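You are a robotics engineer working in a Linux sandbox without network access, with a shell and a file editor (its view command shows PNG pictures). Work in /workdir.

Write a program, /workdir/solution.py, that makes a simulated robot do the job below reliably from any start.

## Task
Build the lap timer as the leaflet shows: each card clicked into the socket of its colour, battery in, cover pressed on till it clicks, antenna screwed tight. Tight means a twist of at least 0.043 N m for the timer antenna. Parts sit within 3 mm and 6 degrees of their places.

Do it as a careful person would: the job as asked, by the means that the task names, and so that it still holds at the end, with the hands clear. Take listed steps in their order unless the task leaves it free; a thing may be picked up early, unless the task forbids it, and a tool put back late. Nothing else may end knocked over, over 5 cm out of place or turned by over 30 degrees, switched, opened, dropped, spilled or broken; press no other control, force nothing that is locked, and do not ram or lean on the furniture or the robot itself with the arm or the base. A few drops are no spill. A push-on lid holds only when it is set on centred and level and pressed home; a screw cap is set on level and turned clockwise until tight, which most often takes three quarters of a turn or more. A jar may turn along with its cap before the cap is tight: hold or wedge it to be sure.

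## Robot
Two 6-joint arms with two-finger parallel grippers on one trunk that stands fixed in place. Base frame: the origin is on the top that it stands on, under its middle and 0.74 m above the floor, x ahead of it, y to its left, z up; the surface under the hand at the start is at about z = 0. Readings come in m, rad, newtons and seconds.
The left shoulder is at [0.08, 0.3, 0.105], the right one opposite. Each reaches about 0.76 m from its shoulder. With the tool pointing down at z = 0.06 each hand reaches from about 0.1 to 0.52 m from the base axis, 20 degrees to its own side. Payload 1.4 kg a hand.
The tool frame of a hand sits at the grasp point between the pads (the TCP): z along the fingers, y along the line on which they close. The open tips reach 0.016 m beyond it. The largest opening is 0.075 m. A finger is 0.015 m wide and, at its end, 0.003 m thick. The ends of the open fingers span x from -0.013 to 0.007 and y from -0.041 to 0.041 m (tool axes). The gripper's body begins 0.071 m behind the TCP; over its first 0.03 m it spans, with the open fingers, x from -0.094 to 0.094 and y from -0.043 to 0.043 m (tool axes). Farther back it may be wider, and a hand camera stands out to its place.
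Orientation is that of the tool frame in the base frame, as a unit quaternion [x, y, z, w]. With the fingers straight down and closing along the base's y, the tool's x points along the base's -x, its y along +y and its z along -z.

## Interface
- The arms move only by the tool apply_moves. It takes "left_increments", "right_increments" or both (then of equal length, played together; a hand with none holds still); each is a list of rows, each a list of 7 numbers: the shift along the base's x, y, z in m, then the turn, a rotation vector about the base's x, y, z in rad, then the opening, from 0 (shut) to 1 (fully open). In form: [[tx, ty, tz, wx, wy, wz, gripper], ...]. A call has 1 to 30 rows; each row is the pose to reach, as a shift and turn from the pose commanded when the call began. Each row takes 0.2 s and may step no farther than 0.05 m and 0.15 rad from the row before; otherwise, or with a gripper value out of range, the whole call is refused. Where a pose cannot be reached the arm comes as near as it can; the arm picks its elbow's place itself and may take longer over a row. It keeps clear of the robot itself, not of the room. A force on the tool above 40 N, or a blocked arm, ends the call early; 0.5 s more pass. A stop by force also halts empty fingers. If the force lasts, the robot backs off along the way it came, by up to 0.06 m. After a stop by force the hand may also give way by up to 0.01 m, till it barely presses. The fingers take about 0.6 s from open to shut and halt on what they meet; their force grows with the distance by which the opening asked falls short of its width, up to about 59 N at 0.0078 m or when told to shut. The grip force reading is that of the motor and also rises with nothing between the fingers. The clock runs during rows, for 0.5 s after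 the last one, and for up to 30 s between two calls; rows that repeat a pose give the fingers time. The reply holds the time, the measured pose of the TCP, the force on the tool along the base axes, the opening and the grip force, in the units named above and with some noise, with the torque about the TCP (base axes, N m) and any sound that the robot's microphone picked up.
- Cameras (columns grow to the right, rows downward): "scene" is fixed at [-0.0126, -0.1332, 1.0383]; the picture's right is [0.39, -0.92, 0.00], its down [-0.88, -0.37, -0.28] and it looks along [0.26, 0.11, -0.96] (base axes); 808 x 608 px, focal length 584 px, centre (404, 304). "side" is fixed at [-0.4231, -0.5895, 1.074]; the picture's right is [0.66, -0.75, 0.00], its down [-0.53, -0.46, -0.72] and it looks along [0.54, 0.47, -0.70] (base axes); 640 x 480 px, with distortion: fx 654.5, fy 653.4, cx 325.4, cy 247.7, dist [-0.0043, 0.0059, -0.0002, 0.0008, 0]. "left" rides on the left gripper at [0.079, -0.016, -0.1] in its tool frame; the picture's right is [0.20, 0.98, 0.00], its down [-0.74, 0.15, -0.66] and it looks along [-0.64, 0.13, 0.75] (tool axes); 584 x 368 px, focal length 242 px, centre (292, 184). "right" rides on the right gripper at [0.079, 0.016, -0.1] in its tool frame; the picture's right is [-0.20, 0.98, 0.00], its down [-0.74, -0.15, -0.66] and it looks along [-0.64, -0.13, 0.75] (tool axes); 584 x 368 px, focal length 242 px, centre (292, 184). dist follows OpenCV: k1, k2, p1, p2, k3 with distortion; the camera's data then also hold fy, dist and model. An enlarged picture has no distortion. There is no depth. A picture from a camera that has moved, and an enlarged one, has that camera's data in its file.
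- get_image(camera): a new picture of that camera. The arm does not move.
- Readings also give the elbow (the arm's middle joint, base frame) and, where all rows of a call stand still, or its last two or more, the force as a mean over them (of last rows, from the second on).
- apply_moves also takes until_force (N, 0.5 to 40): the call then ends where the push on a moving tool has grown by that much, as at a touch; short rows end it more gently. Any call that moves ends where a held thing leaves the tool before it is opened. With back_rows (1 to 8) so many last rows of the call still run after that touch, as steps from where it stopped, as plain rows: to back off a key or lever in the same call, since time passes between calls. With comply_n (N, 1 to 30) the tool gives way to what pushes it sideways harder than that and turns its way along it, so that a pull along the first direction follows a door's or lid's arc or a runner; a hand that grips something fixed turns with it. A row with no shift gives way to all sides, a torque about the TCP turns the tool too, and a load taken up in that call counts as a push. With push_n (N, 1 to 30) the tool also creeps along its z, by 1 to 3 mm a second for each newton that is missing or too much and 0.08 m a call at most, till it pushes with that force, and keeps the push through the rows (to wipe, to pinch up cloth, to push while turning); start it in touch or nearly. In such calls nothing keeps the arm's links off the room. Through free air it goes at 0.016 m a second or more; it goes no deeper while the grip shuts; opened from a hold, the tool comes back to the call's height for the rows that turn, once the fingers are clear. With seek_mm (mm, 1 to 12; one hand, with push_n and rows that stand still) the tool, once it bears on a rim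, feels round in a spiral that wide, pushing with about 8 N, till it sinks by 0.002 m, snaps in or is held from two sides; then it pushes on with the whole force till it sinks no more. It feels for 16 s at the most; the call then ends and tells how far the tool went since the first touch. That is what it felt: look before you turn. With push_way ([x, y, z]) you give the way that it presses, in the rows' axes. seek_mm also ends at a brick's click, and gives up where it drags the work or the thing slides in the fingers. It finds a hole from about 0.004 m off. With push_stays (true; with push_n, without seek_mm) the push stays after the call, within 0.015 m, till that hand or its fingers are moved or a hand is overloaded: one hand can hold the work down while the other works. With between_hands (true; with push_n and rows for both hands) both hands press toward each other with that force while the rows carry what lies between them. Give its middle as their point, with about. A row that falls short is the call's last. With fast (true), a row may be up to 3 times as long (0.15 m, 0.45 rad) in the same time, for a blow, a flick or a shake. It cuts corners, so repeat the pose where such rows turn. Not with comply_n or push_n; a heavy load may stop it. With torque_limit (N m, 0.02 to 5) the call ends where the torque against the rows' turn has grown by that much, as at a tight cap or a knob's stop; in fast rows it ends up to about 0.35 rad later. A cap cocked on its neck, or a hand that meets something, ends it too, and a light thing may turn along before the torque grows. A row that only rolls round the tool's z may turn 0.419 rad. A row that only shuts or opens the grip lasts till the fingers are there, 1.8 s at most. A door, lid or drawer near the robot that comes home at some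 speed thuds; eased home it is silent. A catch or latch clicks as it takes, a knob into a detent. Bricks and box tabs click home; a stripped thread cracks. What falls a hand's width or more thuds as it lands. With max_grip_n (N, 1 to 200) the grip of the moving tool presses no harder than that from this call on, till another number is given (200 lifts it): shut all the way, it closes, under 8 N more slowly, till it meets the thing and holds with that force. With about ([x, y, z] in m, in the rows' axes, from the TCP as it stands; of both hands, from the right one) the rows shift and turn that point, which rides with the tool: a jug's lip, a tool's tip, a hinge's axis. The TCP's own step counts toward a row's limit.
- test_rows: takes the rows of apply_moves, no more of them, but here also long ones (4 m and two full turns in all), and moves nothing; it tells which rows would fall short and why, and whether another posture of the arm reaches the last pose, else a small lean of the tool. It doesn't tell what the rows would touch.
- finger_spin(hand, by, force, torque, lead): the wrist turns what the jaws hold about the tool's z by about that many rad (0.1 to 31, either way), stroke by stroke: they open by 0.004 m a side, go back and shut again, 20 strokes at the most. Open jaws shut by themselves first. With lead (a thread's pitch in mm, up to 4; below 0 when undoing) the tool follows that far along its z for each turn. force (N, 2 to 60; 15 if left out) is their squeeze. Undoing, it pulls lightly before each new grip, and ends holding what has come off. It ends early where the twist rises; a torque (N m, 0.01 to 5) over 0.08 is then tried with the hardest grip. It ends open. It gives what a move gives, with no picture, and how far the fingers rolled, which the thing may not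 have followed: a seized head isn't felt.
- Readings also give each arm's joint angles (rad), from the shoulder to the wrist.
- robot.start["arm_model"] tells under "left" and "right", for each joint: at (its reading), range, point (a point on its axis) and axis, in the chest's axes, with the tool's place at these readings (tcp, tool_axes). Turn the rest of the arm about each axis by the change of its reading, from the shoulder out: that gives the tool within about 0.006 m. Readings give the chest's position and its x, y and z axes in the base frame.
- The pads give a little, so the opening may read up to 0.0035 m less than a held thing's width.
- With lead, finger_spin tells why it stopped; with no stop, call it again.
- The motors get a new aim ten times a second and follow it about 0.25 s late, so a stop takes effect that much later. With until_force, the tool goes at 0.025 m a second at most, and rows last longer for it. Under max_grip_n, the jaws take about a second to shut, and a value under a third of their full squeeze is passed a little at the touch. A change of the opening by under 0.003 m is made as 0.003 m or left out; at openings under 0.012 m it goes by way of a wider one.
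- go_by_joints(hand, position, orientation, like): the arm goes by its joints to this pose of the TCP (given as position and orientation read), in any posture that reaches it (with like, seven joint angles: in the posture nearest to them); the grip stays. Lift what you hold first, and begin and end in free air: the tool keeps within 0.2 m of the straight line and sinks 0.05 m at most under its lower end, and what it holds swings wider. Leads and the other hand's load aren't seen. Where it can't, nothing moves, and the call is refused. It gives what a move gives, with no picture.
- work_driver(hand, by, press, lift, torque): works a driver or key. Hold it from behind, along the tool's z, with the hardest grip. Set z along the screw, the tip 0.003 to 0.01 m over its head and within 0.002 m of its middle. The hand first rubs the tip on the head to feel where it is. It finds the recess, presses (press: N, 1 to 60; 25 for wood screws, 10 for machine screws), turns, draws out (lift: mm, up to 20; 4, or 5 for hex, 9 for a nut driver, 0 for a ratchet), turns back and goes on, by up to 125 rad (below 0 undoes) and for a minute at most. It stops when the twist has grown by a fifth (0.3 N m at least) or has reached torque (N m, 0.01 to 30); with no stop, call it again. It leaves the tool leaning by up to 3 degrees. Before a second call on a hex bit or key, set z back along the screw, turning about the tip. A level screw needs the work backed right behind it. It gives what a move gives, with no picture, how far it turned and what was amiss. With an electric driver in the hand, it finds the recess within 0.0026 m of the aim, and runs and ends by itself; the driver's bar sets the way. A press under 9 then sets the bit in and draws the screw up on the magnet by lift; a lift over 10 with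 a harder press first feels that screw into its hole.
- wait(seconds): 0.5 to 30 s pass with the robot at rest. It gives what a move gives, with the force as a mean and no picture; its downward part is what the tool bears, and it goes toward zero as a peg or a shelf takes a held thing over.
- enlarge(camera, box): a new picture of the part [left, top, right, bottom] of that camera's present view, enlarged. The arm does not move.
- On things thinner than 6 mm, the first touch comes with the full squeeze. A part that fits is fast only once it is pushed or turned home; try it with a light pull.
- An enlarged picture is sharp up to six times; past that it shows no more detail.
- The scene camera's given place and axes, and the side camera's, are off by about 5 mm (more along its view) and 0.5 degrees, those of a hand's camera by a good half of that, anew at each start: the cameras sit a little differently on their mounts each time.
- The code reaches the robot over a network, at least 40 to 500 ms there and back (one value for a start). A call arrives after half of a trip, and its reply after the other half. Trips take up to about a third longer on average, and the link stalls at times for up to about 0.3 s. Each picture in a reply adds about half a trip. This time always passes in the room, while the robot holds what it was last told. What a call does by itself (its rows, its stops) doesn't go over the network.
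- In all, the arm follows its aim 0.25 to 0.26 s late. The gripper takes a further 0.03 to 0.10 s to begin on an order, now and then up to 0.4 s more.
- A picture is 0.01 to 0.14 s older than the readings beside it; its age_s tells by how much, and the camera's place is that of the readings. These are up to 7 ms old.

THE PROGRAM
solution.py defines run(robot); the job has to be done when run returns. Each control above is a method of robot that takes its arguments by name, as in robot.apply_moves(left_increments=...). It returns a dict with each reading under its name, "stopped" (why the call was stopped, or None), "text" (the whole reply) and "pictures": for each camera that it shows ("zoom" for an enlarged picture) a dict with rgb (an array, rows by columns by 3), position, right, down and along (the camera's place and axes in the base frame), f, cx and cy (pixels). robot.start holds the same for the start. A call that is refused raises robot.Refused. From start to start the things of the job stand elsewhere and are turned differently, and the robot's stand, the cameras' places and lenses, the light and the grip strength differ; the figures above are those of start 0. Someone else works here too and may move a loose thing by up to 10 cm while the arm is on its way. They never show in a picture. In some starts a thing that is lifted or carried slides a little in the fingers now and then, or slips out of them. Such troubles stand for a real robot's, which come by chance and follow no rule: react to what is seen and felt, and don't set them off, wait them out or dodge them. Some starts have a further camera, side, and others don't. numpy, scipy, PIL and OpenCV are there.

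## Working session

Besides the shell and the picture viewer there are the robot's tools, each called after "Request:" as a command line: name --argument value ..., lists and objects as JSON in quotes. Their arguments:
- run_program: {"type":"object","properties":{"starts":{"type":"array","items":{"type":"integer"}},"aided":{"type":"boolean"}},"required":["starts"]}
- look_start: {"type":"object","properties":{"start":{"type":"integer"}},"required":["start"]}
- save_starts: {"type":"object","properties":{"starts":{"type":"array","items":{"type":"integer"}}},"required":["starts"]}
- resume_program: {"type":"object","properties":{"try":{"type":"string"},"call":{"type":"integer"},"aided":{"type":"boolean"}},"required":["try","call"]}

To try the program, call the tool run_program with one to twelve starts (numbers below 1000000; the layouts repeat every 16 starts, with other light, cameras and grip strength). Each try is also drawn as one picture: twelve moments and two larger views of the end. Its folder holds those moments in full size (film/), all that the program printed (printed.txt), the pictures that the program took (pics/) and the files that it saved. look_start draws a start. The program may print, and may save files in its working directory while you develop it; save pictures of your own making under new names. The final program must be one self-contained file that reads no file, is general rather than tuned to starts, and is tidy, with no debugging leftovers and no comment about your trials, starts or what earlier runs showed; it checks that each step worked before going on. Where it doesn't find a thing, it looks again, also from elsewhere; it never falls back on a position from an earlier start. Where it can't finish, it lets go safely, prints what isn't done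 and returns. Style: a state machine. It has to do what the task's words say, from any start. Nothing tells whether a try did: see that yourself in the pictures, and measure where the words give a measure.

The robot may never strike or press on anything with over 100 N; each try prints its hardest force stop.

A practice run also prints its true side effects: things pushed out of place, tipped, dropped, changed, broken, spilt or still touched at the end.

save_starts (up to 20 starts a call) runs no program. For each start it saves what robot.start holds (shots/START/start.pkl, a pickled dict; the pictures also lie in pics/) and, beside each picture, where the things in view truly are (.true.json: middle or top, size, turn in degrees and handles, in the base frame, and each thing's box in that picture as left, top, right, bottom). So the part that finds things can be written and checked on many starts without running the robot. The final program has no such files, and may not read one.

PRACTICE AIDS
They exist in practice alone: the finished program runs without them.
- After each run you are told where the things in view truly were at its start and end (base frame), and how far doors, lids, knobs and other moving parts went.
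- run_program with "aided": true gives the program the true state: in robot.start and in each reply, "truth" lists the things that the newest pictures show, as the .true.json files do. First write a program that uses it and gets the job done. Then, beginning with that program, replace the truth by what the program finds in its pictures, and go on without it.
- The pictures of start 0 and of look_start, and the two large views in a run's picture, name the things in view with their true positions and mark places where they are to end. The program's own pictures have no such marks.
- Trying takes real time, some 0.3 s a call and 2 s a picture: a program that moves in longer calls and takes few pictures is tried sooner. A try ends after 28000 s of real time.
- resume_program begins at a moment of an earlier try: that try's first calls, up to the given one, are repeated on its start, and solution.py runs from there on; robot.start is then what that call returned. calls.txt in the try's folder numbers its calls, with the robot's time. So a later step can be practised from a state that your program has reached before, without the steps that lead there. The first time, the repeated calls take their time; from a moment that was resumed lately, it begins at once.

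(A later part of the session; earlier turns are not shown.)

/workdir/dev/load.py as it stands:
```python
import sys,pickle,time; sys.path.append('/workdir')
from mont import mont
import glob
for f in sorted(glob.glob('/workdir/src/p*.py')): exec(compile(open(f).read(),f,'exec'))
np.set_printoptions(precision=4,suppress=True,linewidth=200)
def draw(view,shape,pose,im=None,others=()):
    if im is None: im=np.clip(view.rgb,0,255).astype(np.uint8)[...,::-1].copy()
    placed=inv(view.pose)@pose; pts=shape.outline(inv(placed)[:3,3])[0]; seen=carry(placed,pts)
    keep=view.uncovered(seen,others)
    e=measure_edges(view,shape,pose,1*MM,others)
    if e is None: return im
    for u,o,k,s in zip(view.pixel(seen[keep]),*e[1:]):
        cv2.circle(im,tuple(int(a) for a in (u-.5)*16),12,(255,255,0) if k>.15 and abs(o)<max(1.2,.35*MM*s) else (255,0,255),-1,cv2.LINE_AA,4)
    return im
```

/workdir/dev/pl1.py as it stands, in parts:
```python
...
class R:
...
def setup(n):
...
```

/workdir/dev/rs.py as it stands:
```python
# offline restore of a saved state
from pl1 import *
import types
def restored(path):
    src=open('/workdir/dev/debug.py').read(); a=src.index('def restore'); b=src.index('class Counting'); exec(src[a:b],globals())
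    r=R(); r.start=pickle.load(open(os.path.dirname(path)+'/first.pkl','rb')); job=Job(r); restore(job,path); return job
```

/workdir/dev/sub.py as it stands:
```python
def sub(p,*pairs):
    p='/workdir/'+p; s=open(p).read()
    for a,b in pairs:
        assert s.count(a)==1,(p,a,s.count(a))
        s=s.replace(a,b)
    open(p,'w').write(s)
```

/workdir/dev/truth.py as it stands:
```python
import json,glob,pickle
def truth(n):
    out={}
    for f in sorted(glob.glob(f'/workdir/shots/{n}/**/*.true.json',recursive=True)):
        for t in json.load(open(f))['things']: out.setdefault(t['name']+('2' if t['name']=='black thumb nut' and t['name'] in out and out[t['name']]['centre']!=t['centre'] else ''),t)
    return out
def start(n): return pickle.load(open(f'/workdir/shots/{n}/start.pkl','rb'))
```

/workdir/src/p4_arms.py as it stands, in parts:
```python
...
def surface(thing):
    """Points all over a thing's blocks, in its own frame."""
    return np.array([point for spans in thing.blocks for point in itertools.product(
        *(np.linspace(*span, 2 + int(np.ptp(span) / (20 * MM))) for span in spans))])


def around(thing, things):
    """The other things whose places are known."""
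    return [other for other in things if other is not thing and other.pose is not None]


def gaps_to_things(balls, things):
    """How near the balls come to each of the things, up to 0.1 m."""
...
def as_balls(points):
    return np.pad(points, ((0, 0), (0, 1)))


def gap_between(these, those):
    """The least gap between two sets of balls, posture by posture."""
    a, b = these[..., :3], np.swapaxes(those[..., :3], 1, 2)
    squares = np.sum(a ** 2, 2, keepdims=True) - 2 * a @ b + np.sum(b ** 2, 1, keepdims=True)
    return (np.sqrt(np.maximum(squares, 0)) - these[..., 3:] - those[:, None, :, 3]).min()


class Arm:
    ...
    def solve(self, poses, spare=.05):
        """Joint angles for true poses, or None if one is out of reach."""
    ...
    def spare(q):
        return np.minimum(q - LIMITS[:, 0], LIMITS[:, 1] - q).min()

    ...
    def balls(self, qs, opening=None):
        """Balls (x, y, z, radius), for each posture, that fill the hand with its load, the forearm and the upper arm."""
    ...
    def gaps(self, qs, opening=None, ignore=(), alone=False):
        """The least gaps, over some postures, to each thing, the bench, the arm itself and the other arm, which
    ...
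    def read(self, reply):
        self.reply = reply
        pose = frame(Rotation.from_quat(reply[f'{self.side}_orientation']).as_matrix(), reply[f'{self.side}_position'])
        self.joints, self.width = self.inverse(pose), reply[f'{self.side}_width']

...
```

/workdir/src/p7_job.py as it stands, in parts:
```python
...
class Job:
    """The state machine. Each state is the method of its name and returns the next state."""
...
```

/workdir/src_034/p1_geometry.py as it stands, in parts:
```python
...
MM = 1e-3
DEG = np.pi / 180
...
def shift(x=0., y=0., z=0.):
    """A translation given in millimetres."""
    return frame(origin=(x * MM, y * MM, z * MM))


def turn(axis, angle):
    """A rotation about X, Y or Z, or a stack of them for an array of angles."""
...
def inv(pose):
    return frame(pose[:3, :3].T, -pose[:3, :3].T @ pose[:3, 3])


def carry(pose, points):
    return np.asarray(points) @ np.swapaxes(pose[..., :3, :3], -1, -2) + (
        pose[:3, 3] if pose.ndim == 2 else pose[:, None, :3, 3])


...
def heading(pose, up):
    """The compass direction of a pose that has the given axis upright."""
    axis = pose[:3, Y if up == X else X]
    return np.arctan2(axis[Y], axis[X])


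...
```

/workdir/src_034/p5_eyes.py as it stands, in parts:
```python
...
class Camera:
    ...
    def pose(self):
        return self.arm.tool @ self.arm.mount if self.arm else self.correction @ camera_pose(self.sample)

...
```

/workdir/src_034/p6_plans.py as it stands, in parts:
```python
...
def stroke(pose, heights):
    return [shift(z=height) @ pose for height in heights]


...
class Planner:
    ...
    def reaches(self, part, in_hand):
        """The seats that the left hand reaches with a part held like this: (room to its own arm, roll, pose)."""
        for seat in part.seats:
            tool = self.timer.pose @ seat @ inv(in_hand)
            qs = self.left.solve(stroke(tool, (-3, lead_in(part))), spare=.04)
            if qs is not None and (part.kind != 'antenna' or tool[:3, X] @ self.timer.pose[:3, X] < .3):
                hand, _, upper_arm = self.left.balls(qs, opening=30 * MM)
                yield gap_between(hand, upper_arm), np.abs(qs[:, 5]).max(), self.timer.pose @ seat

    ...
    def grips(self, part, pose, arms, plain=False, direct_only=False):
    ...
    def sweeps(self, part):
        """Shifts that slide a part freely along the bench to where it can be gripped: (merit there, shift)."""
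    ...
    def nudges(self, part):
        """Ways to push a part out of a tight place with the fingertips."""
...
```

View /workdir/runs/035_start50/film.png

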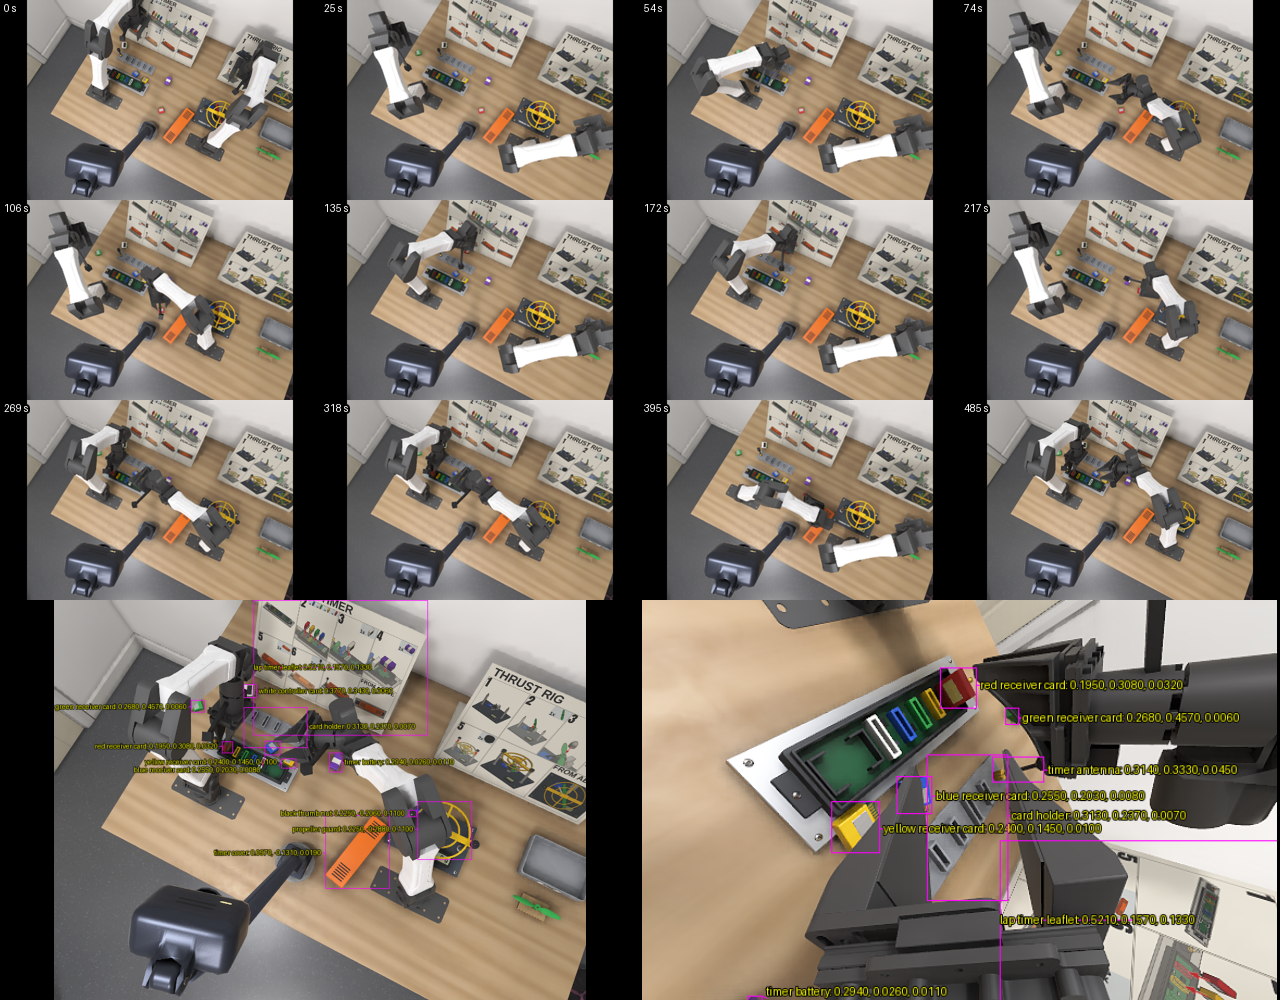

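```bash
cd /workdir/dev && cat pl1.py; cat > t52.py <<'E'
from rs import *
job=restored('/workdir/runs/035_start50/state0322PRESS.pkl'); L=job.left; P=job.planner
for part in job.parts[:3]:
  for tilt in (-8,-4,0,4,8,11,14,17,20):
    taking=shift(-6.5, -1) @ turn(Y, 90 * DEG) @ turn(Z, -90 * DEG) @ turn(Y, tilt * DEG) @ shift(z=-7)
    tool=job.timer.pose@part.seats[0]@taking
    qs=L.solve(stroke(tool,(-3,48)),spare=0)
    if qs is None: print(tilt,None); continue
    L.held=None
    g=L.gaps(qs,opening=.019,alone=True); names=[t.name for t in L.things if t.pose is not None and t is not L.held]+['bench','self','other']
    print(part.name,tilt,round(L.spare(qs),2),[(n,round(x*1000)) for n,x in zip(names,g) if x<.04])
E
OMP_NUM_THREADS=1 python3 t52.py
```

```text
from load import *
from truth import *
import os
class R:
    class Refused(Exception): pass
    def test_rows(self,**k): return dict(text='')
Arm.meets_body=lambda self,qs,opening: False
def setup(n):
    r=R(); r.start=start(n); job=Job(r); tr={}
    for k in range(n%16,56,16): tr={**truth(k),**tr}
    for a in job.arms: a.joints=a.aim=REST.copy()
    for t in job.things:
        if t in (job.timer,job.stand,job.fence,job.eyes.rig): continue
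        w=[x for name,x in tr.items() if t.name.split()[0] in name and 'broken' not in name and 'leaflet' not in name and 'thumb' not in name]
        if not w: print('no truth',t.name); continue
        w=w[0]; t.pose=frame(origin=(*w['centre'][:2],t.height))@turn(Z,w['yaw']*DEG)
        if getattr(t,'kind','')=='card':
            t.pose=t.pose@shift(-3.7)
            if w['tilt']!=90: t.pose[2,3]=w['centre'][2]+.001
    for name,w in tr.items():
        if 'leaflet' in name: t=make_leaflet(); t.pose=frame(origin=(*w['centre'][:2],0))@turn(Z,(w['yaw']+90)*DEG)@shift(-97); job.things.append(t)
        if 'guard' in name: job.eyes.rig.pose=frame(origin=(*w['centre'][:2],.1))
    TM=pickle.load(open('timers.pkl','rb')) if os.path.exists('timers.pkl') else {}
    if n%16 not in TM:
        best=[]
        for k in range(n%16,56,16):
          for cam in ('scene','side'):
            p=start(k)['pictures'][cam]; v=View(p,white_balance([p]),camera_pose(p)); best+=search(v,job.timer.shape,BENCH_AREA,0,job.timer.attitudes,job.timer.cell)
        P=max(best,key=lambda b:b[0])[1]; TM[n%16]=P@turn(Z,np.pi); pickle.dump(TM,open('timers.pkl','wb'))
    job.timer.pose=TM[n%16]
    return job
def simulate(job):
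    out=''; pl=job.planner
    for part in job.parts:
        if part.pose is None: continue
        out+=f' |{part.name[:3]}'
        try:
            for k in range(4):
                g=pl.best_grip(part); arm=g.arm; out+=f' {arm.side[0].upper()}{g.score:.0f}'+('' if g.tool[2,2]<-.99 else 't')
                arm.opening=arm.width=g.opening; q=arm.solve([shift(z=HOVER)@g.tool])[0]; arm.route(q); arm.joints=q
                if g.sweep is not None: out+=f'N{g.sweep.round(3)}'; part.pose=frame(origin=g.sweep)@part.pose; arm.joints=REST; continue
                arm.held,arm.in_hand=part,g.in_hand; arm.opening=0; arm.width=g.width
                if g.direct: break
                tool=pl.free_place(arm); arm.route(arm.solve([shift(z=HOVER)@tool])[0]); part.pose=tool@g.in_hand; arm.held=None; arm.joints=REST
            L,Rr=job.arms
            if part.kind=='card':
                hold=pl.taking_for(part); out+=' h%d/%d'%([i for i,t in enumerate(part.takings) if t is hold][0],1000*max([-1]+[r[0] for r in pl.reaches(part,inv(hold))])); a,b=pl.meeting(hold); Rr.route(a); Rr.joints=a; L.opening=L.width=.026; L.route(b); L.joints=b; Rr.held=None; Rr.joints=Rr.solve([Rr.tool@shift(z=-STANDOFF)])[0]; L.held,L.in_hand=part,inv(hold); L.opening=0; L.width=.011
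            seat=pl.seat_for(part,L.in_hand)
            if seat is None: raise Trouble("no seat")
            pass; qs=L.solve(stroke(seat@inv(L.in_hand),(lead_in(part),0)),spare=0); Rr.route(REST); Rr.joints=REST; L.route(qs[0]); L.joints=qs[0]; q=pl.lookout(part,seat)
            if q is None: out+=' NOLOOK'
            else: Rr.route(q); Rr.joints=q
            part.pose=seat; part.fitted=True
        except Trouble as e: out+=f' !!{e}'
        for a in job.arms: a.held=None; a.joints=REST
    return out
if __name__=='__main__':
  for n in map(int,sys.argv[1:]):
    job=setup(n); t0=time.time()
    print(n,job.timer.pose[:2,3].round(2),[len(vantages(a,job.timer.pose[:3,3],(.2,.28 if a.sign>0 else .38))) for a in job.arms],simulate(job),f'{time.time()-t0:.0f}s',flush=True)
red card -8 0.32 [('timer', 7), ('bench', 34), ('self', -32)]
red card -4 0.29 [('timer', 8), ('bench', 34), ('self', -25)]
red card 0 0.27 [('timer', 8), ('antenna', 40), ('bench', 35), ('self', -16)]
red card 4 0.24 [('timer', 8), ('antenna', 32), ('bench', 34), ('self', -8)]
red card 8 0.21 [('timer', 7), ('antenna', 24), ('bench', 34), ('self', -3)]
red card 11 0.18 [('timer', 7), ('antenna', 18), ('bench', 34), ('self', 2)]
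red card 14 0.16 [('timer', 7), ('antenna', 12), ('bench', 34), ('self', 7)]
red card 17 0.14 [('timer', 7), ('antenna', 5), ('bench', 34), ('self', 10)]
red card 20 0.11 [('timer', 7), ('antenna', -1), ('bench', 34), ('self', 12)]
yellow card -8 0.32 [('timer', 7), ('bench', 34), ('self', -23)]
yellow card -4 0.3 [('timer', 8), ('bench', 34), ('self', -16)]
yellow card 0 0.27 [('timer', 8), ('bench', 35), ('self', -9)]
yellow card 4 0.24 [('timer', 8), ('antenna', 35), ('bench', 34), ('self', -1)]
yellow card 8 0.21 [('timer', 7), ('antenna', 28), ('bench', 34), ('self', 5)]
yellow card 11 0.18 [('timer', 7), ('antenna', 22), ('bench', 34), ('self', 9)]
yellow card 14 0.16 [('timer', 7), ('antenna', 17), ('bench', 34), ('self', 13)]
yellow card 17 0.14 [('timer', 7), ('antenna', 11), ('bench', 34), ('self', 16)]
yellow card 20 0.11 [('timer', 7), ('antenna', 7), ('bench', 34), ('self', 18)]
green card -8 0.33 [('timer', 7), ('bench', 34), ('self', -6)]
green card -4 0.3 [('timer', 8), ('bench', 34), ('self', -1)]
green card 0 0.27 [('timer', 8), ('bench', 35), ('self', 5)]
green card 4 0.24 [('timer', 8), ('bench', 34), ('self', 12)]
green card 8 0.21 [('timer', 7), ('bench', 34), ('self', 19)]
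green card 11 0.19 [('timer', 7), ('antenna', 38), ('bench', 34), ('self', 23)]
green card 14 0.17 [('timer', 7), ('antenna', 34), ('bench', 34), ('self', 26)]
green card 17 0.14 [('timer', 7), ('antenna', 31), ('bench', 34), ('self', 28)]
green card 20 0.12 [('timer', 7), ('antenna', 28), ('bench', 34), ('self', 29)]
```

```bash
cd /workdir && cat > /tmp/e3.py <<'E'
exec(open('dev/sub.py').read())
sub('src/p6_plans.py',
('''        """The seats that the left hand reaches with a part held like this: (room to its own arm, roll, pose)."""
        for seat in part.seats:''','''        """The seats that the left hand reaches with a part held like this: (room, roll, pose). The room is that
        to its own arm or, with a margin, to loose things."""
        loose = [thing for thing in around(part, self.things) if isinstance(thing, Part) and not thing.fitted]
        for seat in part.seats:'''),
('''                yield gap_between(hand, upper_arm), np.abs(qs[:, 5]).max(), self.timer.pose @ seat''',
'''                room = min(gap_between(hand, upper_arm), min(gaps_to_things(hand, loose), default=.1) - 5 * MM)
                yield room, np.abs(qs[:, 5]).max(), self.timer.pose @ seat'''))
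E
python3 /tmp/e3.py; grep -n "def balls" -A12 src/p4_arms.py | head -8; cd dev; cat > t53.py <<'E'
from rs import *
out=[]
for path in sorted(glob.glob('/workdir/runs/02[67]*/state*PRESS.pkl')+glob.glob('/workdir/runs/034*/state*PRESS.pkl')+glob.glob('/workdir/runs/02[67]*/state*SET_ON.pkl')+glob.glob('/workdir/runs/034*/state*SET_ON.pkl')):
    d=pickle.load(open(path,'rb'))
    r=R(); r.start=pickle.load(open(os.path.dirname(path)+'/first.pkl','rb'))
    if 'job' not in globals(): job=Job(r)
    L=job.left; vars(L).update(d['arms'][0][0]); L.held=None
    by={t.name:t for t in job.things}
    for name,pose,fitted,fallen in d['things']:
        if name in by: by[name].pose=pose; by[name].fitted=fitted
    part=by[d['part']]
    qs=L.solve(stroke(d['seat']@inv(L.in_hand),(-3,48)),spare=0)
    hand,_,up=L.balls(qs,opening=L.held_width+.008)
    loose=[t for t in around(part,job.things) if isinstance(t,Part) and not t.fitted]
    out.append((round(gap_between(hand,up)*1000),round(min(gaps_to_things(hand,loose),default=.1)*1000),path[14:26],part.name))
print(sorted(out)[:14]); print(sorted(out,key=lambda o:o[1])[:14])
E
OMP_NUM_THREADS=1 python3 t53.py
```

```text
127:    def balls(self, qs, opening=None):
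128-        """Balls (x, y, z, radius), for each posture, that fill the hand with its load, the forearm and the upper arm."""
129-        upper, fore, wrist, tool = self.correction @ np.array(self.links(np.atleast_2d(qs) + self.offsets))
130-        hand = hand_balls(opening or self.opening or self.width, self.sign)
131-        if self.held:
132-            hand = np.vstack([hand, as_balls(carry(self.in_hand, surface(self.held)))])
133-        groups = ([(tool, hand)],
134-                  [(wrist, [(0, 0, z, .046) for z in (0, .04, .074)]),Traceback (most recent call last):
  File "/workdir/dev/t53.py", line 13, in <module>
    hand,_,up=L.balls(qs,opening=L.held_width+.008)
              ~~~~~~~^^^^^^^^^^^^^^^^^^^^^^^^^^^^^^
  File "/workdir/src/p4_arms.py", line 129, in balls
    upper, fore, wrist, tool = self.correction @ np.array(self.links(np.atleast_2d(qs) + self.offsets))
                                                                     ~~~~~~~~~~~~~~~~~~^~~~~~~~~~~~~~
TypeError: unsupported operand type(s) for +: 'NoneType' and 'float'
```

```bash
cd /workdir/dev && sed -i 's/    hand,_,up=L.balls/    if qs is None: print("none",path); continue\n    hand,_,up=L.balls/' t53.py && OMP_NUM_THREADS=1 python3 t53.py; (OMP_NUM_THREADS=1 timeout 500 python3 pl1.py 0 1 2 3 4 5 6 7 > /tmp/pa.txt &  OMP_NUM_THREADS=1 timeout 500 python3 pl1.py 8 9 10 11 12 13 14 15 > /tmp/pb.txt; wait); cat /tmp/pa.txt /tmp/pb.txt
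```

```text
none /workdir/runs/026_start33/state0657SET_ON.pkl
[(10, -3, '026_start34/', 'red card'), (10, -3, '026_start34/', 'red card'), (10, 0, '027_start18/', 'red card'), (11, -2, '027_start18/', 'red card'), (11, 0, '027_start18/', 'red card'), (12, -2, '034_start50/', 'red card'), (12, -2, '034_start50/', 'red card'), (12, -2, '034_start50/', 'red card'), (16, -1, '026_start34/', 'yellow card'), (16, 7, '027_start18/', 'yellow card'), (17, 6, '034_start50/', 'yellow card'), (18, 36, '034_start50/', 'green card'), (19, 30, '026_start39/', 'yellow card'), (20, 22, '027_start47/', 'yellow card')]
[(10, -3, '026_start34/', 'red card'), (10, -3, '026_start34/', 'red card'), (11, -2, '027_start18/', 'red card'), (12, -2, '034_start50/', 'red card'), (12, -2, '034_start50/', 'red card'), (12, -2, '034_start50/', 'red card'), (16, -1, '026_start34/', 'yellow card'), (10, 0, '027_start18/', 'red card'), (11, 0, '027_start18/', 'red card'), (17, 6, '034_start50/', 'yellow card'), (16, 7, '027_start18/', 'yellow card'), (23, 21, '026_start47/', 'yellow card'), (29, 21, '027_start47/', 'red card'), (30, 22, '026_start47/', 'red card')]
0 [0.28 0.14] [50, 50]  |red L6 R10 h0/36 |yel L6 R10 h0/38 |gre L5 R10 h0/49 |blu L6 R10 h0/67 |whi L6 R10 h0/87 |bat L9t |cov R6 L10 |ant L10 NOLOOK 19s
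1 [0.19 0.14] [50, 50]  |red L6 R10 h0/41 |yel L6 R10 h0/46 |gre L4t R10 h0/56 |blu R9t h0/38 |whi R10 h0/95 |bat L10 |cov R6 L10 |ant L10 NOLOOK 16s
2 [0.19 0.24] [50, 50]  |red R9t h2/3 |yel L6 R10 h2/11 |gre L6 R10 h1/18 |blu L6 R10 h0/25 |whi L4t R10 h0/46 |bat L10 |cov R6 L10 |ant L10 NOLOOK 26s
3 [0.24 0.3 ] [50, 50]  |red L6 R10 h0/19 |yel L6 R10 h1/30 |gre L0t R10 h1/29 |blu L-1tN[ 0.104 -0.016  0.   ] L6 R10 h1/34 |whi L6 R10 h0/25 |bat L10 |cov L10 |ant L10 NOLOOK 26s
4 [0.28 0.14] [50, 50]  |red R10 h0/42 |yel R8t h0/53 |gre R6 R10 h0/70 |blu R10 h0/95 |whi R10 h0/95 |bat L10 |cov R6 L10 |ant L10 NOLOOK 12s
5 [0.2  0.15] [50, 50]  |red L6 R10 h0/19 |yel L5 R10 h0/19 |gre L6 R10 h0/27 |blu L6 R10 h0/44 |whi R10 h0/65 |bat R5t L10 |cov L10t |ant L10 NOLOOK 18s
6 [0.29 0.12] [50, 50]  |red L6 R10 h0/33 |yel R5t R10 h0/43 |gre L5 R10 h0/60 |blu L5t R10 h0/80 |whi L6 R10 h0/95 |bat R6 L10 |cov R6 L10 |ant L10 NOLOOK 18s
7 [0.24 0.29] [50, 50]  |red R10 h0/11 |yel L5t R10 h1/17 |gre !!no hand can get at the green card |blu R9 h1/20 |whi L5t R10 h0/28 |bat L9t |cov L10 !!no seat |ant L10 NOLOOK 14s
8 [0.24 0.18] [50, 50]  |red L6 R10 h0/34 |yel R10 h0/49 |gre L5t R10 h0/61 |blu L4t R10 h0/68 |whi R10 h0/52 |bat L10 |cov R6t L10 |ant L10 NOLOOK 15s
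9 [0.2  0.14] [50, 50]  |red L5 R10 h0/26 |yel R10 h0/40 |gre R9 h0/60 |blu R10 h0/83 |whi R5t L5 R10 h0/95 |bat R6 L10 |cov L9t |ant L10 NOLOOK 16s
10 [0.18 0.14] [50, 50]  |red L6 R10 h0/42 |yel R10 h0/48 |gre L6 R10 h0/59 |blu L6 R10 h0/58 |whi R7t h0/95 |bat L10 |cov R6 L10 |ant L10 NOLOOK 17s
11 [0.19 0.14] [50, 50]  |red L6 R10 h0/29 |yel L6 R10 h0/32 |gre R8t h0/44 |blu L6 R10 h0/62 |whi R5t R10 h0/84 |bat L10 |cov L10t |ant L10 NOLOOK 20s
12 [0.29 0.14] [50, 50]  |red R10 h0/43 |yel R9t h0/58 |gre L5t R10 h0/77 |blu R9 h0/95 |whi R9t h0/95 |bat L9t |cov R5 L10 |ant L10 NOLOOK 12s
13 [0.31 0.14] [50, 50]  |red L5t R10 h0/92 |yel R10 h0/89 |gre L5t R10 h0/71 |blu R9t h0/56 |whi L6 R10 h0/95 |bat R6t L10 |cov R6 L10 |ant L10 NOLOOK 13s
14 [0.29 0.24] [50, 50]  |red L6 R10 h0/51 |yel L5t R10 h0/52 |gre L5t R10 h0/62 |blu L6 R10 h0/77 |whi R10 h0/95 |bat L10 |cov R6 L10 |ant L10 NOLOOK 15s
15 [0.24 0.3 ] [50, 50]  |red L6 R10 h0/18 |yel L5t R10 h0/14 |gre L6 R10 h0/13 |blu L6 R10 h0/18 |whi L6 R10 h0/29 |bat L10 |cov L10 |ant L10 NOLOOK 20s
```

```bash
cd /workdir/dev && cat > t54.py <<'E'
from pl1 import *
job=setup(7); P=job.planner
for t in job.things:
    if t.pose is not None: print(t.name,(t.pose[:3,3]*1000).round(),round(heading(t.pose,Z)/DEG))
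for p in job.parts[:2]: p.pose=job.timer.pose@p.seats[0]; p.fitted=True
g=job.parts[2]
print(len(P.grips(g,g.pose,job.arms)), len(list(P.sweeps(g))), len(P.nudges(g)))
print([ (t.name,round(x*1000)) for t,x in zip(around(g,job.things),gaps_to_things(as_balls(carry(g.pose,surface(g))),around(g,job.things))) if x<.03])
E
OMP_NUM_THREADS=1 python3 t54.py; grep -A8 "APPROACH green" ../runs/034_start55/log.txt ../runs/027_start39/log.txt -h | cut -c1-170 | head -70; grep "rig 0" ../runs/034_start55/log.txt | tail -1
```

```text
stand [0. 0. 0.] 0
thrust rig [ 275. -238.  100.] 0
timer [235. 285.   0.] -90
holder [374. 301.   0.] -72
red card [269.  -8.   6.] -53
yellow card [426. 147.   6.] -67
green card [195. 307.   9.] 169
blue card [396.  -4.   6.] -65
white card [398.  57.   6.] 178
battery [114.   3.  11.] 45
cover [238.  95.  18.] -7
antenna [344. 393.  45.] -72
leaflet [ 477. -370.    0.] 0
leaflet [475. 163.   0.] -3
0 0 0
[('timer', -3), ('red card', 29), ('yellow card', 11)]
APPROACH green card call=174 t=299 real=488
    grip plan left score 0.4 direct False open 0.041 tilt 20 [0.185 0.308 0.02 ] [-0.3 -0.9  0.2] None
      fit#60 [65] green card q 0.87 n 135 moved [-0.8  0.2  1.  -1.2 14.7  1.3] at [192.  305.3   6.5] 0.0s
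    grip plan left score 0.5 direct False open 0.041 tilt 18 [0.185 0.308 0.02 ] [-0.3 -0.9  0.2] None
GRASP green card call=178 t=304 real=497
  !! Blocked('the left hand is blocked')
RECOVER green card call=188 t=315 real=505
FIND green card call=189 t=316 real=507
      fit#61 [67] green card q 0.91 n 142 moved [-0.8 -0.6 -1.4  0.2 15.7  0.9] at [192.  305.3   4.1] 0.0s
APPROACH green card call=192 t=319 real=513
    grip left 0.004 -> 0.0039 0.2
    grip plan left score -0.8 direct None open 0.004 tilt 0 [0.192 0.332 0.02 ] [-0.2 -1.  -0. ] [-0.026 -0.102  0.   ]
      fit#62 [68] green card q 0.71 n 110 moved [-1.4  0.2  0.3 -1.  15.9  1. ] at [191.5 304.2   5.8] 2.6s
      fit#63 [68] green card q 0.72 n 112 moved [ 0.3 -0.2 -2.2 -0.4  1.   0. ] at [191.6 303.9   6.8] 1.3s
    grip left 0.004 -> 0.0034 0.0
    grip plan left score -0.8 direct None open 0.004 tilt 0 [0.192 0.332 0.02 ] [-0.2 -1.  -0. ] [-0.025 -0.102  0.   ]
NUDGE green card call=198 t=340 real=546
    grip left 0.004 -> 0.0034 0.1
--
APPROACH green card call=206 t=355 real=564
    grip plan left score 5.4 direct False open 0.044 tilt 12 [0.18  0.211 0.018] [-0.9 -0.4 -0.2] None
      fit#65 [71] green card q 0.99 n 133 moved [-0.7  0.4 -1.3  0.6  0.2 -8.3] at [185.4 212.1   4.2] 0.0s
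    grip plan left score 5.4 direct False open 0.044 tilt 12 [0.18  0.211 0.018] [-0.9 -0.4 -0.2] None
GRASP green card call=210 t=360 real=572
    grip left 0 -> 0.0291 26.4
    note left 369.8 ['stopped in row 6 (left hand): the held thing left the tool; the commanded pose is now the measured one'] stopped in row 6 (left hand): the held thin
      fit#66 [72] green card q 0.00 n 0 moved [-0.2 -0.   0.3 -0.   0.1 -0. ] at [185.2 212.5  46.2] 0.5s
LAY_DOWN green card call=216 t=370 real=580
--
APPROACH green card call=222 t=377 real=592
    test 16 left hand would fall short: row 13 (row 13: the arm would meet the robot's body; short by 0.018 m and 5.044 rad; another posture of the arm reaches the last p
      refused left [0.169 0.212 0.018] [0.8 0.5 0. ] [ 0.   0.1 -1. ] [0.169 0.212 0.018]
    grip plan left score 5.9 direct False open 0.044 tilt 6 [0.171 0.207 0.019] [-0.9 -0.5 -0.1] None
      fit#68 [75] green card q 0.96 n 130 moved [-1.9 -0.  -3.2  0.9  0.2 -0.3] at [174.7 208.9   4.4] 0.0s
    grip plan left score 5.9 direct False open 0.044 tilt 0 [0.171 0.208 0.02 ] [-0.9 -0.5 -0. ] None
GRASP green card call=227 t=382 real=602
    grip left 0 -> 0.0291 27.3
      fit#69 [76] green card q 1.00 n 88 moved [-0.4 -0.7 -0.3  0.4  0.6  0. ] at [174.  210.8  46.5] 0.0s
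--
APPROACH green card call=237 t=400 real=621
    test 16 right hand would fall short: row 10, 11, 12, 13, 14, 15, 16 (row 10: the arm would meet the other arm; short by 0.044 m and 0.262 rad; no clear posture reache
    grip plan right score 9.9 direct True open 0.044 tilt 0 [0.219 0.003 0.017] [ 1.  -0.2 -0. ] None
      fit#71 [78] green card q 0.98 n 153 moved [ 1.1 -0.4 -1.3  1.3 -0.8  2. ] at [222.4   4.8   4.2] 0.1s
    grip plan right score 9.9 direct True open 0.044 tilt 0 [0.219 0.003 0.017] [ 1.  -0.2 -0. ] None
GRASP green card call=243 t=412 real=637
    grip right 0 -> 0.0291 27.8
      fit#72 [79] green card q 0.63 n 76 moved [ 1.2 -0.4  0.6 -0.2  0.6  0. ] at [226.4  -0.3  44.1] 1.9s
HAND_OVER green card call=248 t=420 real=646
--
APPROACH green card call=255 t=442 real=677
    grip plan right score 5.2 direct False open 0.048 tilt 0 [ 0.102 -0.08   0.017] [-0.7 -0.7 -0. ] None
      fit#74 [82] green card q 0.97 n 152 moved [-0.2 -0.3  0.8 -1.7  1.  -2.1] at [ 94.4 -77.5   6.3] 0.1s
    grip plan right score 5.2 direct False open 0.048 tilt 0 [ 0.102 -0.08   0.017] [-0.7 -0.7 -0. ] None
GRASP green card call=259 t=450 real=690
    grip right 0 -> 0.0336 27.7
      fit#75 [83] green card q 0.95 n 127 moved [ 0.1 -0.3 -0.6 -1.5 -0.1 -0.2] at [ 99.8 -81.5  43.6] 0.1s
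LAY_DOWN green card call=265 t=459 real=697
      fit#76 [84] green card q 0.80 n 106 moved [ 0.  -0.1  0.   0.4 -0.1  0.1] at [132.5 -96.7  44.6] 1.1s
--
APPROACH green card call=275 t=477 real=728
    grip right 0.044 -> 0.0437 0.1
    grip plan right score 9.9 direct True open 0.044 tilt 0 [ 0.134 -0.095  0.018] [-1.  -0.2 -0. ] None
      fit#77 [85] green card q 0.99 n 155 moved [ 0.3  0.6 -0.  -1.3  1.  -7.1] at [130.2 -98.4   5.5] 0.1s
    grip plan right score 9.9 direct True open 0.044 tilt 0 [ 0.134 -0.095  0.017] [-1.  -0.1 -0. ] None
GRASP green card call=280 t=483 real=739
    grip right 0 -> 0.0291 28.4
      fit#78 [86] green card q 0.98 n 125 moved [-1.6 -0.1  1.   0.1  1.3 -0.5] at [127.5 -97.5  44.6] 0.1s
HAND_OVER green card call=288 t=494 real=748
--
APPROACH green card call=193 t=399 real=684
  rig 0.40 things [('stand', [0, 0, 0, 0]), ('fence', None), ('thrust rig', [266, -242, 100, 0]), ('timer', [242, 287, 2, -91]), ('holder', [371, 295, 0, 107]), ('red card', [262, -13, 5, -53]), ('yellow card', [421, 141, 6, -68]), ('green card', [191, 304, 9, 166]), ('blue card', [393, -17, 5, 115]), ('white card', [392, 51, 6, 177]), ('battery', [108, 1, 11, 44]), ('cover', [232, 91, 18, 172]), ('antenna', [344, 389, 41, -2]), ('leaflet', [470, -380, 0, -1]), ('leaflet', [476, 160, 0, -3])]
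```

View /workdir/runs/034_start55/v041.png

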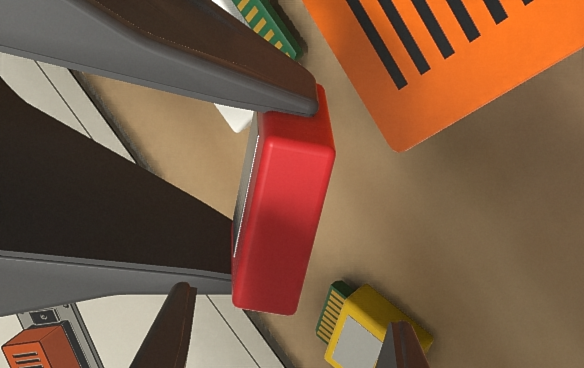

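```bash
cd /workdir && awk '/^APPROACH cover/{p=1} p' runs/034_start53/log.txt | cut -c1-190 | head -120
```

```text
APPROACH cover call=533 t=893 real=1224
    grip plan left score 9.5 direct True open 0.068 tilt 12 [ 0.209 -0.138  0.032] [-0.6  0.8 -0.2] None
      fit#142 [150] cover q 1.00 n 206 moved [ 2.3 -0.2  0.7  0.   0.6 -0.8] at [ 210.  -140.4   19.2] 0.2s
    grip plan left score 9.5 direct True open 0.068 tilt 12 [ 0.209 -0.138  0.032] [-0.6  0.8 -0.2] None
GRASP cover call=537 t=899 real=1234
    grip left 0 -> 0.0536 29.6
      fit#143 [151] cover q 0.76 n 163 moved [-0.9 -0.6  0.5  0.1  0.5 -0.1] at [ 208.6 -137.2   57.4] 2.5s
ALIGN cover call=544 t=908 real=1245
  FORCED DROP cover ALIGN [190. 129.  84.]
  !! Trouble('the cover slipped from the left hand')
RECOVER cover call=547 t=920 real=1256
    grip left 0.016 -> 0.0161 0.0
FIND cover call=548 t=921 real=1257
      fit#144 [153] cover q 0.85 n 285 moved [-3.4 -0.7 12.8 11.   2.7  3.1] at [196.4 134.6  39.8] 2.2s
APPROACH cover call=551 t=926 real=1269
    grip plan left score 9.8 direct True open 0.068 tilt 11 [0.189 0.129 0.086] [ 0.  1. -0.] None
      fit#145 [154] cover q 0.54 n 94 moved [ 7.5  3.3 -1.9  7.  -6.3  0.1] at [189.5 149.2  71.5] 1.9s
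      fit#146 [154] cover q 0.23 n 51 moved [ 0.3 -2.4 -1.3 -3.2 -9.2  3.1] at [188.9 129.9  71.7] 2.5s
      fit#147 [154] cover q 0.71 n 30 moved [-0.  10.4 -1.  -1.9  8.4 -0.7] at [195.8 123.9  83.8] 2.1s
      fit#148 [154] cover q 0.02 n 3 moved [-0.  -1.  -0.1 -1.1 -0.3  1.2] at [173.9 117.4  73.5] 1.6s
      fit#149 [154] cover q 0.80 n 128 moved [ 4.5 -0.9 -3.3  0.9  1.3 -0.4] at [190.  154.1  68.6] 5.7s
    grip plan left score 9.7 direct True open 0.068 tilt 9 [0.192 0.152 0.086] [0.  1.  0.1] None
      fit#150 [155] cover q 0.61 n 123 moved [ 0.4  4.5  4.5  7.6 -5.4 -0. ] at [189.5 158.5  77.9] 3.0s
      fit#151 [155] cover q 0.64 n 136 moved [ 0.5 -0.4 -0.6  0.   0.5 -0.1] at [190.3 154.6  72.9] 3.9s
      fit#152 [155] cover q 0.43 n 19 moved [-0.   0.1  0.2  0.3  8.3 -1.7] at [198.1 144.   73.6] 2.6s
      fit#153 [155] cover q 0.45 n 63 moved [ 1.  -4.8  0.4 10.1  1.4  2.1] at [199.1 161.1  73. ] 5.0s
      fit#154 [155] cover q 0.64 n 136 moved [-0.1 -0.  -0.1  0.   0.1 -0. ] at [190.3 154.6  72.7] 6.7s
    grip plan left score 9.7 direct True open 0.068 tilt 9 [0.192 0.152 0.086] [0.  1.  0.1] None
GRASP cover call=558 t=948 real=1336
    grip left 0 -> 0.0 38.5
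  !! Trouble('the left hand missed the cover')
RECOVER cover call=562 t=966 real=1341
    grip left 0.016 -> 0.0161 0.1
FIND cover call=564 t=969 real=1343
      fit#155 [157] cover q 0.85 n 285 moved [-3.4 -0.7 12.8 11.   2.7  3.1] at [196.4 134.6  39.8] 7.8s
APPROACH cover call=567 t=974 real=1365
    grip plan left score 9.8 direct True open 0.068 tilt 11 [0.189 0.129 0.086] [ 0.  1. -0.] None
      fit#156 [158] cover q 0.55 n 94 moved [ 7.5  3.4 -1.6  7.  -6.3  0.1] at [189.4 149.2  71.9] 4.9s
      fit#157 [158] cover q 0.23 n 51 moved [ 0.1 -2.3 -1.3 -3.2 -9.1  3. ] at [188.8 129.7  71.7] 5.5s
      fit#158 [158] cover q 0.30 n 16 moved [-0.  -0.   0.   0.1  8.3 -1.5] at [196.8 125.7  73.4] 3.5s
      fit#159 [158] cover q 0.02 n 3 moved [ 0.  -0.5  0.   2.5  0.3 -0.3] at [174.3 117.5  73.4] 2.7s
      fit#160 [158] cover q 0.80 n 125 moved [ 6.2 -0.4 -1.6  0.8  1.  -0.3] at [189.6 155.6  70.9] 8.5s
    grip plan left score 9.5 direct True open 0.068 tilt 10 [0.191 0.155 0.087] [-0.   1.  -0.1] None
      fit#161 [159] cover q 0.56 n 109 moved [-4.2  1.2  1.8  5.5 -4.8  4. ] at [192.4 163.4  75.2] 2.6s
      fit#162 [159] cover q 0.65 n 134 moved [ 3.2 -0.9 -2.5  0.3  1.5  0.2] at [190.2 159.   71.1] 2.6s
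      fit#163 [159] cover q 0.43 n 27 moved [-1.1 -3.5  2.3  2.1 -0.2 -3.4] at [199.3 170.7  69.9] 3.0s
      fit#164 [159] cover q 0.04 n 7 moved [-0.  -0.6 -0.4  1.3 -3.  -3.1] at [203.2 140.   73.8] 5.1s
      fit#165 [159] cover q 0.65 n 134 moved [-0.4 -0.2 -0.6  0.1  0.3 -0.1] at [190.3 158.6  70.5] 3.9s
    grip plan left score 9.5 direct True open 0.068 tilt 11 [0.191 0.156 0.087] [-0.   1.  -0.1] None
GRASP cover call=574 t=999 real=1444
    grip left 0 -> 0.0 38.8
  !! Trouble('the left hand missed the cover')
RECOVER cover call=578 t=1019 real=1450
    grip left 0.016 -> 0.0161 0.0
FIND cover call=580 t=1021 real=1451
      fit#166 [161] cover q 0.85 n 285 moved [-3.4 -0.7 12.7 11.   2.7  3.1] at [196.4 134.6  39.7] 2.4s
APPROACH cover call=583 t=1026 real=1465
    grip plan left score 9.8 direct True open 0.068 tilt 11 [0.189 0.129 0.086] [ 0.  1. -0.] None
      fit#167 [162] cover q 0.55 n 94 moved [ 7.1  3.4 -1.9  7.1 -6.3  0.1] at [189.4 148.8  71.6] 3.0s
      fit#168 [162] cover q 0.23 n 51 moved [-0.1 -2.4 -1.4 -3.4 -9.1  3. ] at [188.8 129.5  71.6] 3.2s
      fit#169 [162] cover q 0.71 n 29 moved [-0.  10.6 -1.1 -1.9  8.5 -0.8] at [195.7 123.9  84.1] 2.1s
      fit#170 [162] cover q 0.02 n 3 moved [-0.  -1.  -0.1 -1.2 -0.4  1.2] at [173.8 117.4  73.5] 3.8s
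      fit#171 [162] cover q 0.80 n 125 moved [ 6.3 -0.4 -1.6  0.8  1.  -0.3] at [189.6 155.3  70.7] 4.5s
    grip plan left score 8.2 direct True open 0.068 tilt 12 [0.19  0.152 0.086] [0.  1.  0.2] None
      fit#172 [163] cover q 0.61 n 153 moved [ 1.2 -7.1  2.   9.1 -6.2 -1.7] at [196.7 156.5  75.5] 1.1s
      fit#173 [163] cover q 0.62 n 157 moved [ 0.4 -6.8  1.6  1.4 -0.7 -1.6] at [196.6 155.6  74.1] 1.2s
      fit#174 [163] cover q 0.30 n 44 moved [ 3.  -5.3  3.7 -7.9  4.2 -1.2] at [193.7 164.6  68.2] 2.3s
      fit#175 [163] cover q 0.45 n 65 moved [ 1.8 -2.8  0.9  9.7  1.2  1.9] at [196.8 161.   72.6] 1.1s
      fit#176 [163] cover q 0.62 n 157 moved [ 0.1  0.   0.1  0.  -0.1  0. ] at [196.6 155.6  74.3] 2.4s
    grip plan left score 8.2 direct True open 0.068 tilt 12 [0.19  0.152 0.086] [0.  1.  0.2] None
GRASP cover call=590 t=1050 real=1513
    grip left 0 -> 0.0 0.1
  !! Trouble('the left hand missed the cover')
RECOVER cover call=594 t=1065 real=1518
    grip left 0.016 -> 0.0161 0.0
FIND cover call=596 t=1068 real=1520
      fit#177 [165] cover q 0.85 n 284 moved [-3.4 -0.7 12.8 11.   2.7  3.1] at [196.4 134.6  39.8] 1.9s
APPROACH cover call=599 t=1073 real=1529
    grip plan left score 9.8 direct True open 0.068 tilt 11 [0.189 0.129 0.086] [ 0.  1. -0.] None
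      fit#178 [166] cover q 0.16 n 41 moved [  2.    3.8  -1.9   5.8 -11.9   1.4] at [189.  119.7  71.5] 1.3s
      fit#179 [166] cover q 0.23 n 52 moved [ 0.2 -2.4 -1.3 -3.2 -9.1  3.1] at [188.9 129.8  71.7] 1.4s
      fit#180 [166] cover q 0.63 n 26 moved [-0.  10.6 -1.  -1.8  8.5 -0.4] at [195.8 125.9  84.1] 1.4s
      fit#181 [166] cover q 0.02 n 3 moved [-0.  -1.  -0.1 -1.2 -0.4  1.1] at [173.9 117.4  73.5] 1.4s
      fit#182 [166] cover q 0.43 n 81 moved [13.2 -0.5 -1.4 -0.3  0.8 -0.3] at [189.3 143.1  71.8] 3.6s
FIND cover call=602 t=1082 real=1547
      fit#183 [168] cover q 0.85 n 284 moved [-3.4 -0.7 12.8 11.   2.7  3.1] at [196.4 134.6  39.8] 1.9s
APPROACH cover call=605 t=1097 real=1561
    grip plan left score 9.5 direct True open 0.068 tilt 18 [0.189 0.131 0.087] [-0.   1.  -0.2] None
      fit#184 [169] cover q 0.16 n 29 moved [12.8  3.5 -1.3  5.3  2.7 -2. ] at [189.3 136.6  72.2] 1.2s
      fit#185 [169] cover q 0.17 n 35 moved [ 2.4 -2.2 -1.2 -2.7 -3.7  1.3] at [188.8 132.   71.7] 1.3s
      fit#186 [169] cover q 0.67 n 28 moved [ 0.   6.2 -3.2 -6.3  3.6 -0.8] at [197.6 116.   79.6] 1.0s
      fit#187 [169] cover q 0.03 n 4 moved [ 0.7 -0.4  0.1  0.6 -1.2 -0.6] at [196.9 116.5  73.3] 1.2s
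FIND cover call=608 t=1107 real=1573
      fit#188 [171] cover q 0.85 n 284 moved [-3.4 -0.7 12.8 11.   2.7  3.1] at [196.4 134.6  39.8] 2.6s
APPROACH cover call=611 t=1117 real=1585
    grip plan left score 9.0 direct True open 0.068 tilt 0 [0.187 0.129 0.086] [ 0.  1. -0.] None
      fit#189 [172] cover q 0.47 n 95 moved [ 9.7  2.  -2.   6.  -5.8  1. ] at [186.8 147.5  71.5] 2.0s
      fit#190 [172] cover q 0.22 n 53 moved [ 2.6  0.8 -0.9 -2.4 -4.   1.9] at [185.9 132.3  72.6] 2.3s
      fit#191 [172] cover q 0.29 n 26 moved [-0.2 -1.4 -2.6  2.3  3.  -3. ] at [192.2 125.7  72.1] 1.8s
      fit#192 [172] cover q 0.24 n 36 moved [-15.9  -4.7  -0.2  -0.8  -1.9   1.7] at [194.1  99.8  73.6] 1.3s
      fit#193 [172] cover q 0.67 n 128 moved [ 5.  -1.1 -2.6  0.7  1.  -0.4] at [187.5 152.7  69.2] 3.7s
    grip plan left score 9.8 direct True open 0.068 tilt 8 [0.189 0.151 0.086] [-0.   1.   0.1] None
      fit#194 [173] cover q 0.60 n 127 moved [-2.   3.4  3.4  7.4 -5.3  0.7] at [188.1 158.7  76.8] 2.2s
      fit#195 [173] cover q 0.61 n 136 moved [ 0.8 -2.3 -2.9  1.2  0.6 -0.5] at [189.5 153.8  70.4] 1.9s
      fit#196 [173] cover q 0.40 n 25 moved [-0.4 -2.6  2.7  3.7 -0.6 -1.4] at [198.8 169.1  70.8] 0.8s
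      fit#197 [173] cover q 0.47 n 66 moved [ 3.1  8.4  0.8 10.2  3.9  1.7] at [197.9 157.8  72.6] 0.9s
      fit#198 [173] cover q 0.63 n 159 moved [-0.2 -8.2 -0.5  2.3  0.2 -2.1] at [197.5 153.7  68.7] 2.2s
    grip plan left score 9.7 direct True open 0.068 tilt 11 [0.19  0.151 0.086] [0.  1.  0.1] None
GRASP cover call=618 t=1140 real=1629
    grip left 0 -> 0.0003 0.0
  !! Trouble('the left hand missed the cover')
RECOVER cover call=622 t=1156 real=1634
    grip left 0.016300000000000002 -> 0.0161 0.0
FIND cover call=624 t=1159 real=1637
      fit#199 [175] cover q 0.85 n 285 moved [-3.4 -0.7 12.8 11.   2.7  3.1] at [196.4 134.6  39.8] 3.8s
APPROACH cover call=627 t=1164 real=1649
    grip plan left score 9.0 direct True open 0.068 tilt 0 [0.187 0.129 0.086] [ 0.  1. -0.] None
      fit#200 [176] cover q 0.44 n 79 moved [ 0.   2.6 -0.3  5.6 -6.5  1.2] at [186.2 141.8  73.1] 1.4s
      fit#201 [176] cover q 0.23 n 52 moved [ 2.2  0.9 -0.9 -2.6 -4.   1.8] at [185.8 131.9  72.6] 1.1s
      fit#202 [176] cover q 0.24 n 22 moved [-3.   1.6 -0.1 -1.5 -1.9  5.7] at [177.9 120.5  75. ] 1.1s
```

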